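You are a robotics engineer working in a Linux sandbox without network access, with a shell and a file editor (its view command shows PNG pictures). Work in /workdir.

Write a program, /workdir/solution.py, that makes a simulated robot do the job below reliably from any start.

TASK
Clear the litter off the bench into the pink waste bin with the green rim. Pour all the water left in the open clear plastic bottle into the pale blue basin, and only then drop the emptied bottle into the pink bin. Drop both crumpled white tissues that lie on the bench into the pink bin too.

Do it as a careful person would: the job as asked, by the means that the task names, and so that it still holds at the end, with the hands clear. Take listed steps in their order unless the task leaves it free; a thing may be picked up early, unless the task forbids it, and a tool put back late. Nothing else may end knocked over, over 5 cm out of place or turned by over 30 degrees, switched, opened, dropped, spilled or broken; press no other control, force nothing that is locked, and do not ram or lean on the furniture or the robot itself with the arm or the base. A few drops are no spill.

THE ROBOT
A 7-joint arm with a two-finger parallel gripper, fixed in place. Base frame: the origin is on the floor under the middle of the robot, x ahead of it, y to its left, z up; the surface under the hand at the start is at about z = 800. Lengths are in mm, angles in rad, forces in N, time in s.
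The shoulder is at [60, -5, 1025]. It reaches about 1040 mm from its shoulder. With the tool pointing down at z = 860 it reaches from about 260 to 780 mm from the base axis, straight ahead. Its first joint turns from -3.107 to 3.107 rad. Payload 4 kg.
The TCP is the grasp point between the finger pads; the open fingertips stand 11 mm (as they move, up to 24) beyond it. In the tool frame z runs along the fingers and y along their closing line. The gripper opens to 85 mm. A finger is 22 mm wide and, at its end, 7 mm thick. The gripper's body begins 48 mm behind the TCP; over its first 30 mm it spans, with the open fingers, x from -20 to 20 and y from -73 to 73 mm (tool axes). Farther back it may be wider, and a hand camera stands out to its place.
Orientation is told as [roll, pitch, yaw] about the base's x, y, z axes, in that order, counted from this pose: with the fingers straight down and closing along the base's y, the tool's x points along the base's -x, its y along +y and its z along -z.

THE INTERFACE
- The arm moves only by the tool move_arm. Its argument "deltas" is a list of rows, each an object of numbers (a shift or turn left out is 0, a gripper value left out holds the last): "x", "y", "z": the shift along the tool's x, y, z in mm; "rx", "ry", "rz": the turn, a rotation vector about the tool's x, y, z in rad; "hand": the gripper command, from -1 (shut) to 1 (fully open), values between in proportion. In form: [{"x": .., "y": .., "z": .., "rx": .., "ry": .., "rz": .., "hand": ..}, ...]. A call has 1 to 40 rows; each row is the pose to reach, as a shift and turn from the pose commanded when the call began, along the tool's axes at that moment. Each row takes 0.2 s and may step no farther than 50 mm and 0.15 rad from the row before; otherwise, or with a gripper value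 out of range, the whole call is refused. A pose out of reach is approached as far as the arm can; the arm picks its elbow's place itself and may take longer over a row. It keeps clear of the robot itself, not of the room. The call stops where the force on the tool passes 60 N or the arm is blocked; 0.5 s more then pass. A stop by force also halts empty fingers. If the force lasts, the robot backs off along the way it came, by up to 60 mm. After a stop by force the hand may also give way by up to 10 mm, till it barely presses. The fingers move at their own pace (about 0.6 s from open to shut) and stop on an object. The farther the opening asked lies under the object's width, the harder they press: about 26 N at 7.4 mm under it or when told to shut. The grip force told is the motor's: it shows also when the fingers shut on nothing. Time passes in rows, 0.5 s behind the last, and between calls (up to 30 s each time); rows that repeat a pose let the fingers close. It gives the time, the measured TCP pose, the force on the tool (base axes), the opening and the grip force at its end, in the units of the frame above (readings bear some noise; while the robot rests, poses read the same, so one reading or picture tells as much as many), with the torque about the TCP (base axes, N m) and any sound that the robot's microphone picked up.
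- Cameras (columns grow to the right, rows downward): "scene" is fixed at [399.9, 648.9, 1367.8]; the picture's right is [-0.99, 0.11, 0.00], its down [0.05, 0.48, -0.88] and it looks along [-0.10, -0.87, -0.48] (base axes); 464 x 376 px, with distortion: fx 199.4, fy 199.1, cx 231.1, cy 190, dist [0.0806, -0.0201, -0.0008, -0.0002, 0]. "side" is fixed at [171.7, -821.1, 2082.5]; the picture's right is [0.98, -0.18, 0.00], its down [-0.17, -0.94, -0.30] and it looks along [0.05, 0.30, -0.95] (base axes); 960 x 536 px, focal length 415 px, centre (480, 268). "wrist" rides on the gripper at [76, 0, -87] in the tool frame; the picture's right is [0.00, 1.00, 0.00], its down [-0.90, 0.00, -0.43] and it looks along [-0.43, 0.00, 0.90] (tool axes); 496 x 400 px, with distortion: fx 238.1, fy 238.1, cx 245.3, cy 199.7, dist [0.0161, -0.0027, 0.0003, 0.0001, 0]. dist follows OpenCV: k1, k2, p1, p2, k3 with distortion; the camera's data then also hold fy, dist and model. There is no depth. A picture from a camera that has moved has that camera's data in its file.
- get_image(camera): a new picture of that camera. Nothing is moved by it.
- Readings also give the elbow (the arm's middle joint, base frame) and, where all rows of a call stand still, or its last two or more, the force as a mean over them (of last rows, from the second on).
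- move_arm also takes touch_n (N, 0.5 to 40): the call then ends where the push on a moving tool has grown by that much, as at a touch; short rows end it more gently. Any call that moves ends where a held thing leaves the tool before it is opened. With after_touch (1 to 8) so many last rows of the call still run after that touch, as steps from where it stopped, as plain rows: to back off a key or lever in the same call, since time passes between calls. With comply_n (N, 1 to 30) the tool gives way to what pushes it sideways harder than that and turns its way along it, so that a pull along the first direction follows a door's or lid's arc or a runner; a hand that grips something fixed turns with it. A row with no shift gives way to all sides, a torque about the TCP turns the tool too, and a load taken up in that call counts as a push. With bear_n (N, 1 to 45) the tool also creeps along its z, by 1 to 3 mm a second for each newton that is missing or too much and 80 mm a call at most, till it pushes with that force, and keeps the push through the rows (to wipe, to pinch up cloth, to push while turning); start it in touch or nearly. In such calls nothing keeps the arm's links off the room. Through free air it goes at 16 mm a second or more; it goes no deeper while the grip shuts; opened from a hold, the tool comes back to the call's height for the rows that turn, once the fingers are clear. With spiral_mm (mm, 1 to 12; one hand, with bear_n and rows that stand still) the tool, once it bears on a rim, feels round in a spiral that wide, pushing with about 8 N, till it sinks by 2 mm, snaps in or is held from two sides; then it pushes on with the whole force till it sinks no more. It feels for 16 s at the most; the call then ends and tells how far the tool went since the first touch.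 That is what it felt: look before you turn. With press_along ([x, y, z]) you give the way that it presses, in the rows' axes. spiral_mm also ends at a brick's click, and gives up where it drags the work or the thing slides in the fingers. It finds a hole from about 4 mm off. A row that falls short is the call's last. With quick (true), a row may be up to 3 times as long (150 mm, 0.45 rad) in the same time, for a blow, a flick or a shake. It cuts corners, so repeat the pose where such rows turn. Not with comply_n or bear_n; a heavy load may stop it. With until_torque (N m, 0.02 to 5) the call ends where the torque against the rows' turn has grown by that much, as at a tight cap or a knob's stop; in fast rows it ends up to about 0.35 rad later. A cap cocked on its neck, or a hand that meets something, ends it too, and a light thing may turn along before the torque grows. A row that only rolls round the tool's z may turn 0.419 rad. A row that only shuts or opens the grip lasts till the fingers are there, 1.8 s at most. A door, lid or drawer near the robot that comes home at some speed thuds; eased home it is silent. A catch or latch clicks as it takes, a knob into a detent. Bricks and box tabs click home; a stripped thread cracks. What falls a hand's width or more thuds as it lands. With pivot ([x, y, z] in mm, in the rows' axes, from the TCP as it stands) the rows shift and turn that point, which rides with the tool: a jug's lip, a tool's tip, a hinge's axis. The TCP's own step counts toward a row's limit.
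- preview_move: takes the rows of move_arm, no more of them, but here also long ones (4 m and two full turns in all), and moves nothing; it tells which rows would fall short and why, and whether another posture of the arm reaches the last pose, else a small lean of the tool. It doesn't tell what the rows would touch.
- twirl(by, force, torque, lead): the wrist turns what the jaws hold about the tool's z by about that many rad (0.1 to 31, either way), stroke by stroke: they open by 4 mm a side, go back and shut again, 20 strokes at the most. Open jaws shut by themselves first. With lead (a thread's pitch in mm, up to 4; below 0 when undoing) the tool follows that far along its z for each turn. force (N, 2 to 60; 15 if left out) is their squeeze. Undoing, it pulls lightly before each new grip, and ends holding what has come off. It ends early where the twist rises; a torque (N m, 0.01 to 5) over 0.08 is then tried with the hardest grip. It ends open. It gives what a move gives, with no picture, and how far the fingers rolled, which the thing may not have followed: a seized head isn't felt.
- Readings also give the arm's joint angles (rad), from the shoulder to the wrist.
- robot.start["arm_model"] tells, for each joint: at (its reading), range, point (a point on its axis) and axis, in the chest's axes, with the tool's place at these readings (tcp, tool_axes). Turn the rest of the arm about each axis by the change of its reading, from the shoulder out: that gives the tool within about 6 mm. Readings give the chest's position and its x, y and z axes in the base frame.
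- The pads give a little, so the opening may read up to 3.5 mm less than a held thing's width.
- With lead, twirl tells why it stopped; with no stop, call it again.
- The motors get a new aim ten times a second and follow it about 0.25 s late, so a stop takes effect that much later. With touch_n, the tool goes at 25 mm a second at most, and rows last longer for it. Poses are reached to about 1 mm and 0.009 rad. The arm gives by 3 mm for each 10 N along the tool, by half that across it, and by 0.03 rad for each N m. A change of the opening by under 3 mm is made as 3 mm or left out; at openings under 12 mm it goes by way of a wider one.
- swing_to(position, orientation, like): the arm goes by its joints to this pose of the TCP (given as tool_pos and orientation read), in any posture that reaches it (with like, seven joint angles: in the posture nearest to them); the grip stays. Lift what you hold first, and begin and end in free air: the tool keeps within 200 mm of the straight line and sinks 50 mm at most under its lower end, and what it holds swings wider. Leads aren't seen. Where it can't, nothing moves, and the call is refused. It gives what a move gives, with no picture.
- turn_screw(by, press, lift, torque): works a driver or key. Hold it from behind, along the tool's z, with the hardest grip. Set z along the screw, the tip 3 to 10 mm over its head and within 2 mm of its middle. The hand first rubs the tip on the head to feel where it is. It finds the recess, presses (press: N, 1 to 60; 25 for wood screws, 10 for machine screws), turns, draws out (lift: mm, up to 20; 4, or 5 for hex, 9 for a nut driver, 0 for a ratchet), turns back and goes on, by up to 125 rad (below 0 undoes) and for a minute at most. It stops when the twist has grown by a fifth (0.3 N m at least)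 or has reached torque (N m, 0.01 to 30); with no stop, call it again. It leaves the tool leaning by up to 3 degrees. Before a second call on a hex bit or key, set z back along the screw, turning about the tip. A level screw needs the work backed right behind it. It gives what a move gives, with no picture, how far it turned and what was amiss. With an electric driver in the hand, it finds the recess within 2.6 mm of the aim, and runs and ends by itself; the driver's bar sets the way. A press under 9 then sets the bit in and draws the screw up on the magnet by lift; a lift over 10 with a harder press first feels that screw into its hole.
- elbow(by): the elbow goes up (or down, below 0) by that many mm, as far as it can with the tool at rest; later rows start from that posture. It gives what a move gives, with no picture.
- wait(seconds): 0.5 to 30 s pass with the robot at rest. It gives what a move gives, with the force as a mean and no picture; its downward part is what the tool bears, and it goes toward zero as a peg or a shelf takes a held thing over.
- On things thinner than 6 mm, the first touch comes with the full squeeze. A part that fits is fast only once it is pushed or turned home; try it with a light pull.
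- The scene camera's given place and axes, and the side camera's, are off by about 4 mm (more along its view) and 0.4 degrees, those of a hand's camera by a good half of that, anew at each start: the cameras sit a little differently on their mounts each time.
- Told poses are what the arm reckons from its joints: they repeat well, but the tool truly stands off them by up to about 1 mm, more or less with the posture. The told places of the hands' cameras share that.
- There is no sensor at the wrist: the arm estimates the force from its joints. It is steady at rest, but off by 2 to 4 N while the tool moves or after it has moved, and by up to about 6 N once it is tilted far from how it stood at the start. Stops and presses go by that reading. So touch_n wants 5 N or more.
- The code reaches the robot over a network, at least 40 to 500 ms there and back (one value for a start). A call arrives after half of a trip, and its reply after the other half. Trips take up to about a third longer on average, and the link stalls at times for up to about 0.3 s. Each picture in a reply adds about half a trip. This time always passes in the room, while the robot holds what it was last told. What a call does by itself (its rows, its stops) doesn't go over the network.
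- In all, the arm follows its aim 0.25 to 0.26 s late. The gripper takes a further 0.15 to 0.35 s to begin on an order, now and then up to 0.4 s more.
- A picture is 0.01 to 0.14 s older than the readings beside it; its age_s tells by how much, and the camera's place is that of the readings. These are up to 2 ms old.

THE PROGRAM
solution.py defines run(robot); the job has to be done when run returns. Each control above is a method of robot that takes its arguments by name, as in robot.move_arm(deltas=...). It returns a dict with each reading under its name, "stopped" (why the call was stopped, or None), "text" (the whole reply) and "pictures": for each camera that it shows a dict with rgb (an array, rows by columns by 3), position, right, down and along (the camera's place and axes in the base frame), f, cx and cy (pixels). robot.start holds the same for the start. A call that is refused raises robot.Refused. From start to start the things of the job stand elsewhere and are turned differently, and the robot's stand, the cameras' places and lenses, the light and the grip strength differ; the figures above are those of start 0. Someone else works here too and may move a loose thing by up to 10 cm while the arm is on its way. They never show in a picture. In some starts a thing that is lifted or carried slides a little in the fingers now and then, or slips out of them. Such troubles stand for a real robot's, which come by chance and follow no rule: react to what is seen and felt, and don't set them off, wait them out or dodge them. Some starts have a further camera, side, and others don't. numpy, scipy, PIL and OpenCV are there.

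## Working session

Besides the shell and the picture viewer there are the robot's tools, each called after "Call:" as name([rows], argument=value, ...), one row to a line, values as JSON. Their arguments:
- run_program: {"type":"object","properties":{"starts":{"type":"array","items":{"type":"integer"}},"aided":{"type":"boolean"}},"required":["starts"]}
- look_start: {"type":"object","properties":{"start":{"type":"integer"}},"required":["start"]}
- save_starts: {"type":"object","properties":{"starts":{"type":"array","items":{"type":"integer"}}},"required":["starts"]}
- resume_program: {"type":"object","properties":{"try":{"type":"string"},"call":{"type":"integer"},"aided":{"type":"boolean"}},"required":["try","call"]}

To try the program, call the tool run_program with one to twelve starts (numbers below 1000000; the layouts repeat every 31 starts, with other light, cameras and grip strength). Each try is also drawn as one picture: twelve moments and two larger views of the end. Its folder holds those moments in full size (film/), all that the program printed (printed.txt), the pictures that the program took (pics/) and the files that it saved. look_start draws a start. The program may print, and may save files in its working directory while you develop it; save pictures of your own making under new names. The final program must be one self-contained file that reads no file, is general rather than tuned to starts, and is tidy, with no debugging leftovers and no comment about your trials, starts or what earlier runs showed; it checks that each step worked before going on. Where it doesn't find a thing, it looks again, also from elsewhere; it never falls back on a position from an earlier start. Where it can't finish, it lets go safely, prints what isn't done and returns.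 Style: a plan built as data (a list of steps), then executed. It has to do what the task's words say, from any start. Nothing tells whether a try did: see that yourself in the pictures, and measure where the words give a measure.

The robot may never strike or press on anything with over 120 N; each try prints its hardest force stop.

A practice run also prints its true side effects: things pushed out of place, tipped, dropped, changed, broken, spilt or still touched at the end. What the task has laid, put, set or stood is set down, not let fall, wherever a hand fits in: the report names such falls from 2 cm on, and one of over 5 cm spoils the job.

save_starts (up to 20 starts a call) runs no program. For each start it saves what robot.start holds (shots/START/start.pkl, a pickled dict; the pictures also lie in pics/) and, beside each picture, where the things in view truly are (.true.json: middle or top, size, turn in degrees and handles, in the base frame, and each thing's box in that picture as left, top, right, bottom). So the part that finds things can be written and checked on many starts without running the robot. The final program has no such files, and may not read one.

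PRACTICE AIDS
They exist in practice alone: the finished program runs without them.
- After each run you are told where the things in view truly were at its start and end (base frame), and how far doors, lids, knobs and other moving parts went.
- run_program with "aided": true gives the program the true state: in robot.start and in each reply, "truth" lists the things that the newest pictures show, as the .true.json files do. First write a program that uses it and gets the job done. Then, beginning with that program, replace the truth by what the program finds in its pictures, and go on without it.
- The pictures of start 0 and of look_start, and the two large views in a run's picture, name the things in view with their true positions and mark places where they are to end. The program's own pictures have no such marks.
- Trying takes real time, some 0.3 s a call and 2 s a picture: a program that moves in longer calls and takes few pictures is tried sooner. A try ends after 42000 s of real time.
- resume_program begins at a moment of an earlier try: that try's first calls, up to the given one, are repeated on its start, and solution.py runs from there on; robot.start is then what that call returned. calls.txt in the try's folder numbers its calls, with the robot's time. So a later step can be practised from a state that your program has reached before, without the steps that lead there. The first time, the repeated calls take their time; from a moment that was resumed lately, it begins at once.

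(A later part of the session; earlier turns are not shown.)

View /workdir/runs/003_start0/film.png

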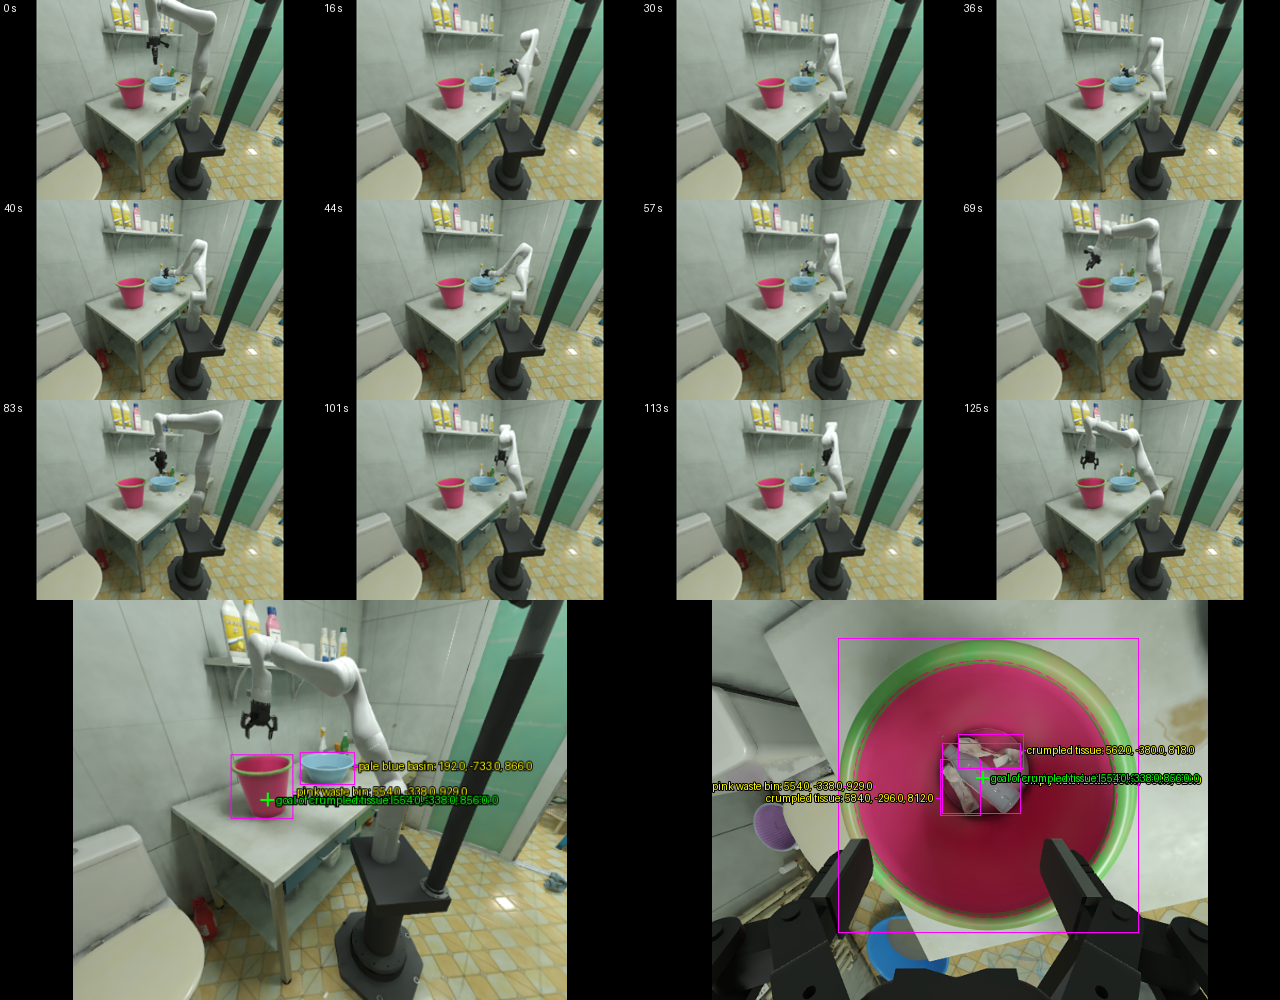

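```bash
cd /workdir; ls runs/003_start0 runs/003_start0/film; ls runs/003_start0/pics | tr '\n' ' ' | cut -c1-1500; echo; grep -v -E "^(chest|elbow|joint|finger_f|gripper_w|ft_t|force|orient|tool_pos|time|\['chest)" runs/003_start0/printed.txt | cut -c1-260 | head -48
```

```text
runs/003_start0:
calls.txt
film
film.png
pics
printed.txt
solution.py

runs/003_start0/film:
00_0s.png
01_16s.png
02_30s.png
03_36s.png
04_40s.png
05_44s.png
06_57s.png
07_69s.png
08_83s.png
09_101s.png
10_113s.png
11_125s.png
000_scene.json 000_scene.png 000_side.json 000_side.png 000_wrist.json 000_wrist.png 003_wrist.json 003_wrist.png 005_wrist.json 005_wrist.png 008_wrist.json 008_wrist.png 010_wrist.json 010_wrist.png 012_wrist.json 012_wrist.png 015_wrist.json 015_wrist.png 016_side.json 016_side.png 018_wrist.json 018_wrist.png 021_wrist.json 021_wrist.png 022_side.json 022_side.png 024_wrist.json 024_wrist.png 025_scene.json 025_scene.png 027_wrist.json 027_wrist.png 028_scene.json 028_scene.png 030_wrist.json 030_wrist.png 031_scene.json 031_scene.png 033_wrist.json 033_wrist.png 034_scene.json 034_scene.png 036_wrist.json 036_wrist.png 037_scene.json 037_scene.png 039_wrist.json 039_wrist.png 040_scene.json 040_scene.png 042_wrist.json 042_wrist.png 043_scene.json 043_scene.png 045_wrist.json 045_wrist.png 048_wrist.json 048_wrist.png 052_wrist.json 052_wrist.png 055_wrist.json 055_wrist.png 058_wrist.json 058_wrist.png 060_wrist.json 060_wrist.png 063_wrist.json 063_wrist.png 065_wrist.json 065_wrist.png 067_wrist.json 067_wrist.png 070_wrist.json 070_wrist.png 072_wrist.json 072_wrist.png 076_wrist.json 076_wrist.png 078_wrist.json 078_wrist.png 082_wrist.json 082_wrist.png 084_wrist.json 084_wrist.png 087_wrist.json 087_wrist.png 089_wrist.json 089_wrist.png 092_wrist.json 092_wrist.png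 094_wrist.json 094_wrist.png 098_wrist.json 098_wrist.png 100_wrist.json 100_wrist.png 

survey t 5.8 [ 335.9 -355.  1199.6] q [-0.15 -0.08  0.7   1.56  0.09  1.12 -0.07] guess [-0.91 -0.05  0.    1.55  0.    1.11 -0.  ] w 85.3 0.1 F [1.5, 3.0, 0.6] [-0.21, 0.42, -0.14] None []
survey t 10.0 [  -2.3 -444.7 1200.2] q [-0.47 -0.16  1.06  1.57  0.24  1.14 -0.19] guess [-1.71 -0.04  0.    1.54 -0.01  1.12  0.  ] w 85.3 0.1 F [2.8, 0.5, -1.4] [0.03, 0.34, -0.11] None []
above t 16.3 [  49.1 -394.7 1102.5] q [-2.02  0.54  0.36  1.66 -1.01  1.93  2.45] guess [-2.26  0.53  0.    1.65 -0.94  1.8   2.35] w 85.3 0.0 F [2.6, 3.3, -1.2] [0.08, 0.17, -0.66] None []
pre t 18.4 [  49.8 -393.5  901.4] q [-2.15  0.9   0.18  1.78 -0.97  1.6   2.83] guess [-2.26  0.9   0.    1.77 -0.9   1.51  2.76] w 85.3 0.1 F [0.7, 3.1, 1.5] [0.1, 0.29, -0.27] None []
in t 20.1 [ 124.8 -400.3  874.6] q [-2.04  0.92  0.12  1.91 -1.09  1.44  2.89] guess [-2.11  0.92  0.    1.9  -1.05  1.37  2.85] w 85.3 0.0 F [0.2, 3.3, -1.9] [-0.05, -0.06, -0.47] None []
grip t 22.4 [ 123.8 -401.8  876.1] q [-2.04  0.92  0.12  1.91 -1.1   1.45  2.89] guess [-2.12  0.92  0.    1.9  -1.05  1.37  2.85] w 47.6 8.9 F [0.8, 3.8, 0.4] [-0.06, -0.01, -0.59] None []
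mean force: [0.93, 3.76, -0.86]
lift t 25.4 [ 124.4 -400.9 1054.2] q [-2.02  0.54  0.13  1.84 -1.04  1.66  2.5 ] guess [-2.12  0.54  0.    1.84 -1.01  1.6   2.46] w 47.6 8.8 F [1.5, 3.2, -3.1] [-0.01, -0.1, -0.58] None []
[{'name': 'empty water bottle', 'centre': [125.0, -401.0, 1057.0], 'size': [50.0, 50.0, 158.0], 'yaw': -35.0, 'tilt': 0, 'foot_top_z': [978.0, 1136.0]}, {'name': 'pale blue basin', 'centre': [192.0, -733.0, 866.0], 'size': [371.0, 371.0, 131.0], 'yaw': 128.0, 
carry t 29.8 [ 194.  -733.5 1053.1] q [-1.47  0.61  0.15  1.69 -2.15  0.61  2.34] guess [-1.57  0.61  0.    1.69 -2.16  0.55  2.42] w 47.6 8.4 F [3.5, 1.6, -2.8] [-0.23, 0.26, -0.62] None []
roll50 t 33.2 [ 191.  -732.7 1033.4] q [-1.64  0.67 -0.07  1.74 -2.35  0.65  1.78] guess [-1.58  0.67  0.    1.74 -2.34  0.68  1.74] w 47.6 8.9 F [3.3, 2.9, -0.6] [0.02, 0.46, -0.59] None []
[{'name': 'empty water bottle', 'centre': [189.0, -733.0, 1035.0], 'size': [50.0, 50.0, 158.0], 'yaw': -99.0, 'tilt': 48, 'foot_top_z': [956.0, 1114.0]}, {'name': 'spray bottle trigger', 'centre': [185.0, -1098.0, 1025.0], 'handles': [[188.0, -1092.0, 1020.0]]
roll70 t 35.4 [ 191.6 -732.6 1023.7] q [-1.7   0.7  -0.17  1.75 -2.42  0.65  1.56] guess [-1.58  0.69  0.    1.76 -2.39  0.71  1.45] w 47.6 8.8 F [4.3, 1.8, -1.7] [-0.02, 0.42, -0.51] None []
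[{'name': 'empty water bottle', 'centre': [189.0, -733.0, 1025.0], 'size': [50.0, 50.0, 158.0], 'yaw': -95.0, 'tilt': 66, 'foot_top_z': [961.0, 1089.0]}, {'name': 'spray bottle', 'centre': [170.0, -1131.0, 935.0], 'size': [111.0, 58.0, 270.0], 'yaw': -115.0, '
roll90 t 37.5 [ 192. -733. 1015.] q [-1.77  0.74 -0.29  1.76 -2.47  0.66  1.33] guess [-1.59  0.72  0.    1.77 -2.42  0.77  1.14] w 47.6 8.9 F [3.5, 2.7, -1.2] [-0.04, 0.25, -0.59] None []
[{'name': 'empty water bottle', 'centre': [190.0, -734.0, 1015.0], 'size': [50.0, 50.0, 158.0], 'yaw': -86.0, 'tilt': 85, 'foot_top_z': [974.0, 1057.0]}, {'name': 'spray bottle trigger', 'centre': [185.0, -1098.0, 1025.0], 'handles': [[188.0, -1092.0, 1020.0]]
roll110 t 39.7 [ 191.7 -733.7 1015.7] q [-1.83  0.76 -0.38  1.77 -2.52  0.65  1.09] guess [-1.58  0.72  0.    1.78 -2.45  0.79  0.81] w 47.6 8.0 F [3.5, 3.4, -1.4] [-0.18, 0.34, -0.68] None []
[{'name': 'empty water bottle', 'centre': [190.0, -734.0, 1015.0], 'size': [50.0, 50.0, 158.0], 'yaw': -72.0, 'tilt': 104, 'foot_top_z': [962.0, 1068.0]}, {'name': 'spray bottle trigger', 'centre': [185.0, -1098.0, 1025.0], 'handles': [[188.0, -1092.0, 1020.0]
roll130 t 41.9 [ 192.  -732.4 1015.5] q [-1.92  0.81 -0.52  1.77 -2.57  0.64  0.87] guess [-1.59  0.73  0.    1.79 -2.46  0.83  0.48] w 47.6 7.1 F [3.0, 3.0, -1.1] [-0.09, 0.36, -0.59] None []
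[{'name': 'empty water bottle', 'centre': [190.0, -732.0, 1014.0], 'size': [50.0, 50.0, 158.0], 'yaw': -55.0, 'tilt': 121, 'foot_top_z': [943.0, 1084.0]}, {'name': 'spray bottle trigger', 'centre': [185.0, -1098.0, 1025.0], 'handles': [[188.0, -1092.0, 1020.0]
roll150 t 44.0 [ 191.9 -733.1 1014.6] q [-1.99  0.86 -0.64  1.78 -2.63  0.64  0.68] guess [-1.59  0.75  0.    1.8  -2.49  0.87  0.18] w 47.6 7.8 F [3.2, 3.2, -1.8] [-0.26, 0.12, -0.66] None []
[{'name': 'empty water bottle', 'centre': [191.0, -732.0, 1012.0], 'size': [50.0, 50.0, 158.0], 'yaw': -42.0, 'tilt': 137, 'foot_top_z': [933.0, 1091.0]}, {'name': 'spray bottle trigger', 'centre': [185.0, -1098.0, 1025.0], 'handles': [[188.0, -1092.0, 1020.0]
roll170 t 46.4 [ 191.7 -733.6 1014.9] q [-2.07  0.93 -0.78  1.78 -2.68  0.61  0.48] guess [-1.59  0.76  0.    1.8  -2.49  0.89 -0.18] w 47.6 7.7 F [2.5, 2.9, -0.8] [0.07, 0.28, -0.68] None []
[{'name': 'empty water bottle', 'centre': [191.0, -732.0, 1012.0], 'size': [50.0, 50.0, 158.0], 'yaw': -33.0, 'tilt': 148, 'foot_top_z': [930.0, 1095.0]}, {'name': 'spray bottle trigger', 'centre': [185.0, -1098.0, 1025.0], 'handles': [[188.0, -1092.0, 1020.0]
wait t 50.5 [ 191.9 -733.4 1014.8] q [-2.07  0.93 -0.78  1.78 -2.69  0.61  0.48] guess [-1.59  0.76  0.    1.8  -2.49  0.89 -0.18] w 47.6 8.7 F [2.5, 2.9, -0.8] [0.07, 0.25, -0.68] None []
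back t 56.6 [ 192.6 -733.2 1054.7] q [-1.49  0.61  0.13  1.7  -2.16  0.61  2.36] guess [-1.57  0.61  0.    1.69 -2.18  0.56  2.43] w 47.6 7.7 F [2.8, 2.4, -1.1] [-0.15, 0.24, -0.43] None []
up t 58.5 [ 192.1 -732.  1185.3] q [-1.53  0.44  0.07  1.51 -1.57  0.47  1.73] guess [-1.57  0.44  0.    1.5  -1.55  0.45  1.73] w 47.6 8.0 F [3.7, 2.0, -1.3] [-0.13, 0.21, -0.64] None []
overbin t 63.6 [ 552.4 -334.8 1171.1] q [-0.62  0.27  0.14  1.32 -0.35  1.01  0.55] guess [-0.72  0.27  0.    1.31 -0.29  1.    0.51] w 47.6 8.4 F [0.6, 1.1, 0.4] [0.06, 0.04, -0.02] None []
inbin t 65.1 [ 551.6 -339.2 1060.2] q [-0.66  0.33  0.1   1.6  -0.45  0.7   0.71] guess [-0.73  0.33  0.    1.6  -0.39  0.69  0.67] w 47.6 8.2 F [1.0, 1.5, -0.4] [0.12, 0.16, -0.17] None []
open t 67.2 [ 552.9 -338.7 1060.3] q [-0.66  0.33  0.1   1.59 -0.45  0.7   0.71] guess [-0.73  0.33  0.    1.59 -0.39  0.69  0.66] w 85.3 0.2 F [1.1, 1.7, 0.0] [0.03, 0.16, -0.16] None []
mean force: [1.06, 1.66, -0.07]
heard: thud
outbin t 68.7 [ 553.  -338.  1170.1] q [-0.62  0.28  0.15  1.31 -0.34  1.02  0.55] guess [-0.72  0.28  0.    1.3  -0.28  1.01  0.5 ] w 85.3 0.1 F [1.4, 0.7, -1.4] [-0.03, 0.09, 0.06] None []
overt t 73.2 [ 295.8 -213.2 1149.3] q [-0.65  0.01  0.09  1.52 -0.01  1.61  1.38] guess [-0.74  0.01  0.    1.52 -0.    1.61  1.38] w 85.3 0.1 F [2.1, -0.4, -0.4] [0.18, 0.4, 0.13] None []
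lowt t 75.3 [ 294.5 -214.7  919. ] q [-0.66  0.2   0.1   2.1  -0.02  0.85  1.41] guess [-0.74  0.2   0.    2.1   0.01  0.84  1.37] w 85.3 0.0 F [0.5, 0.1, -0.8] [0.03, -0.22, 0.16] None []
att t 77.3 [ 295.4 -214.2  827.1] q [-0.71  0.41  0.04  2.23 -0.03  0.51  1.41] guess [-0.73  0.41  0.    2.23  0.01  0.51  1.36] w 85.3 0.1 F [0.4, 0.2, 1.7] [0.05, 0.05, 0.07] None []
gript t 79.7 [ 295.5 -213.8  827.4] q [-0.73  0.4   0.03  2.24 -0.04  0.5   1.43] guess [-0.75  0.4   0.    2.24 -0.02  0.5   1.4 ] w 2.0 26.1 F [0.2, 0.0, 1.1] [0.09, -0.01, 0.02] None []
liftt t 82.7 [ 296.  -213.2 1169.9] q [-0.68  0.01  0.06  1.45  0.    1.68  1.38] guess [-0.73  0.01  0.    1.45  0.    1.68  1.37] w 2.0 25.5 F [0.1, 0.3, -1.6] [0.2, 0.1, 0.05] None []
overbin t 86.1 [ 554.4 -337.4 1168.8] q [-0.59  0.54  0.03  0.77 -0.02  1.57  1.38] guess [-0.6   0.54  0.    0.77 -0.    1.57  1.37] w 2.0 26.0 F [1.5, -0.5, 0.3] [0.2, 0.26, 0.09] None []
inbin t 87.9 [ 552.4 -338.4 1021.8] q [-0.6   0.52  0.01  1.27 -0.01  1.09  1.38] guess [-0.6   0.52  0.    1.27 -0.    1.09  1.38] w 2.0 26.0 F [0.3, 0.0, 0.3] [0.28, 0.08, -0.06] None []
open t 90.4 [ 552.3 -338.6 1020.6] q [-0.6   0.53  0.01  1.26 -0.01  1.09  1.38] guess [-0.6   0.53  0.    1.27 -0.    1.09  1.38] w 84.7 0.0 F [0.9, 0.1, -0.1] [0.29, 0.14, -0.02] None []
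outbin t 92.1 [ 552.9 -337.4 1169.6] q [-0.6   0.53  0.01  0.77 -0.01  1.58  1.39] guess [-0.6   0.53  0.    0.77 -0.    1.57  1.38] w 84.7 0.1 F [0.6, 0.7, -0.4] [-0.1, 0.11, 0.09] None []
overt t 101.0 [  38.7 -529.4 1151.9] q [-1.35  0.56  0.63  0.81 -0.34  1.82 -0.41] guess [-1.61  0.54  0.    0.79 -0.    1.78 -0.61] w 84.7 0.0 F [1.9, -0.7, 0.0] [0.28, 0.25, 0.0] None []
overt t 102.5 [ -14.1 -517.1 1148.8] q [-1.42  0.57  0.69  0.82 -0.37  1.84 -0.59] guess [-1.71  0.54  0.    0.8  -0.    1.8  -0.81] w 84.7 0.1 F [1.2, 0.0, -0.1] [0.43, 0.06, 0.14] None []
lowt t 104.6 [ -15.4 -516.   920. ] q [-1.33  0.67  0.67  1.44 -0.42  1.18 -0.47] guess [-1.71  0.61  0.    1.42  0.01  1.11 -0.81] w 84.7 0.0 F [0.1, -0.4, 0.1] [0.38, -0.06, 0.25] None []
att t 106.5 [ -15.8 -516.4  827.5] q [-1.37  0.79  0.6   1.55 -0.52  0.96 -0.39] guess [-1.72  0.73  0.    1.54 -0.    0.87 -0.8 ] w 84.7 0.2 F [-0.1, 0.1, -0.5] [0.2, -0.1, 0.02] None []
gript t 109.1 [ -13.5 -517.7  827.2] q [-1.36  0.79  0.6   1.55 -0.51  0.96 -0.39] guess [-1.71  0.73  0.    1.54  0.01  0.87 -0.81] w 2.0 25.9 F [0.0, 0.4, -0.9] [0.24, -0.09, -0.04] None []
liftt t 112.5 [ -16.6 -518.9 1169.4] q [-1.47  0.6   0.7   0.7  -0.4   1.94 -0.6 ] guess [-1.72  0.57  0.    0.68 -0.    1.9  -0.81] w 2.0 25.7 F [-0.1, 0.6, 0.0] [0.21, -0.05, 0.12] None []
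```

```bash
cd /workdir; cat > mont.py <<'E'
import sys,cv2,numpy as np,glob
def mont(ims,cols,out='v/a.png'):
    ims=list(ims);ims+=[ims[0]*0]*(-len(ims)%cols)
    cv2.imwrite(out,np.vstack([np.hstack(ims[i:i+cols]) for i in range(0,len(ims),cols)]))
if __name__=='__main__':
    d=sys.argv[1];cols=int(sys.argv[2]);w=int(sys.argv[3]);ims=[]
    for k in sys.argv[4:]:
        f=sorted(glob.glob(f'{d}/pics/{int(k):03d}_*.png'))[-1]
        im=cv2.resize(cv2.imread(f),(w,w*400//496),interpolation=cv2.INTER_AREA);cv2.putText(im,k,(3,18),0,.6,(0,0,255),2);ims.append(im)
    mont(ims,cols)
E
python3 mont.py runs/003_start0 4 440 3 5 8 10 12 18 21 24 27 30 33 36 39 45 48 52
```

```text
(no output)
```

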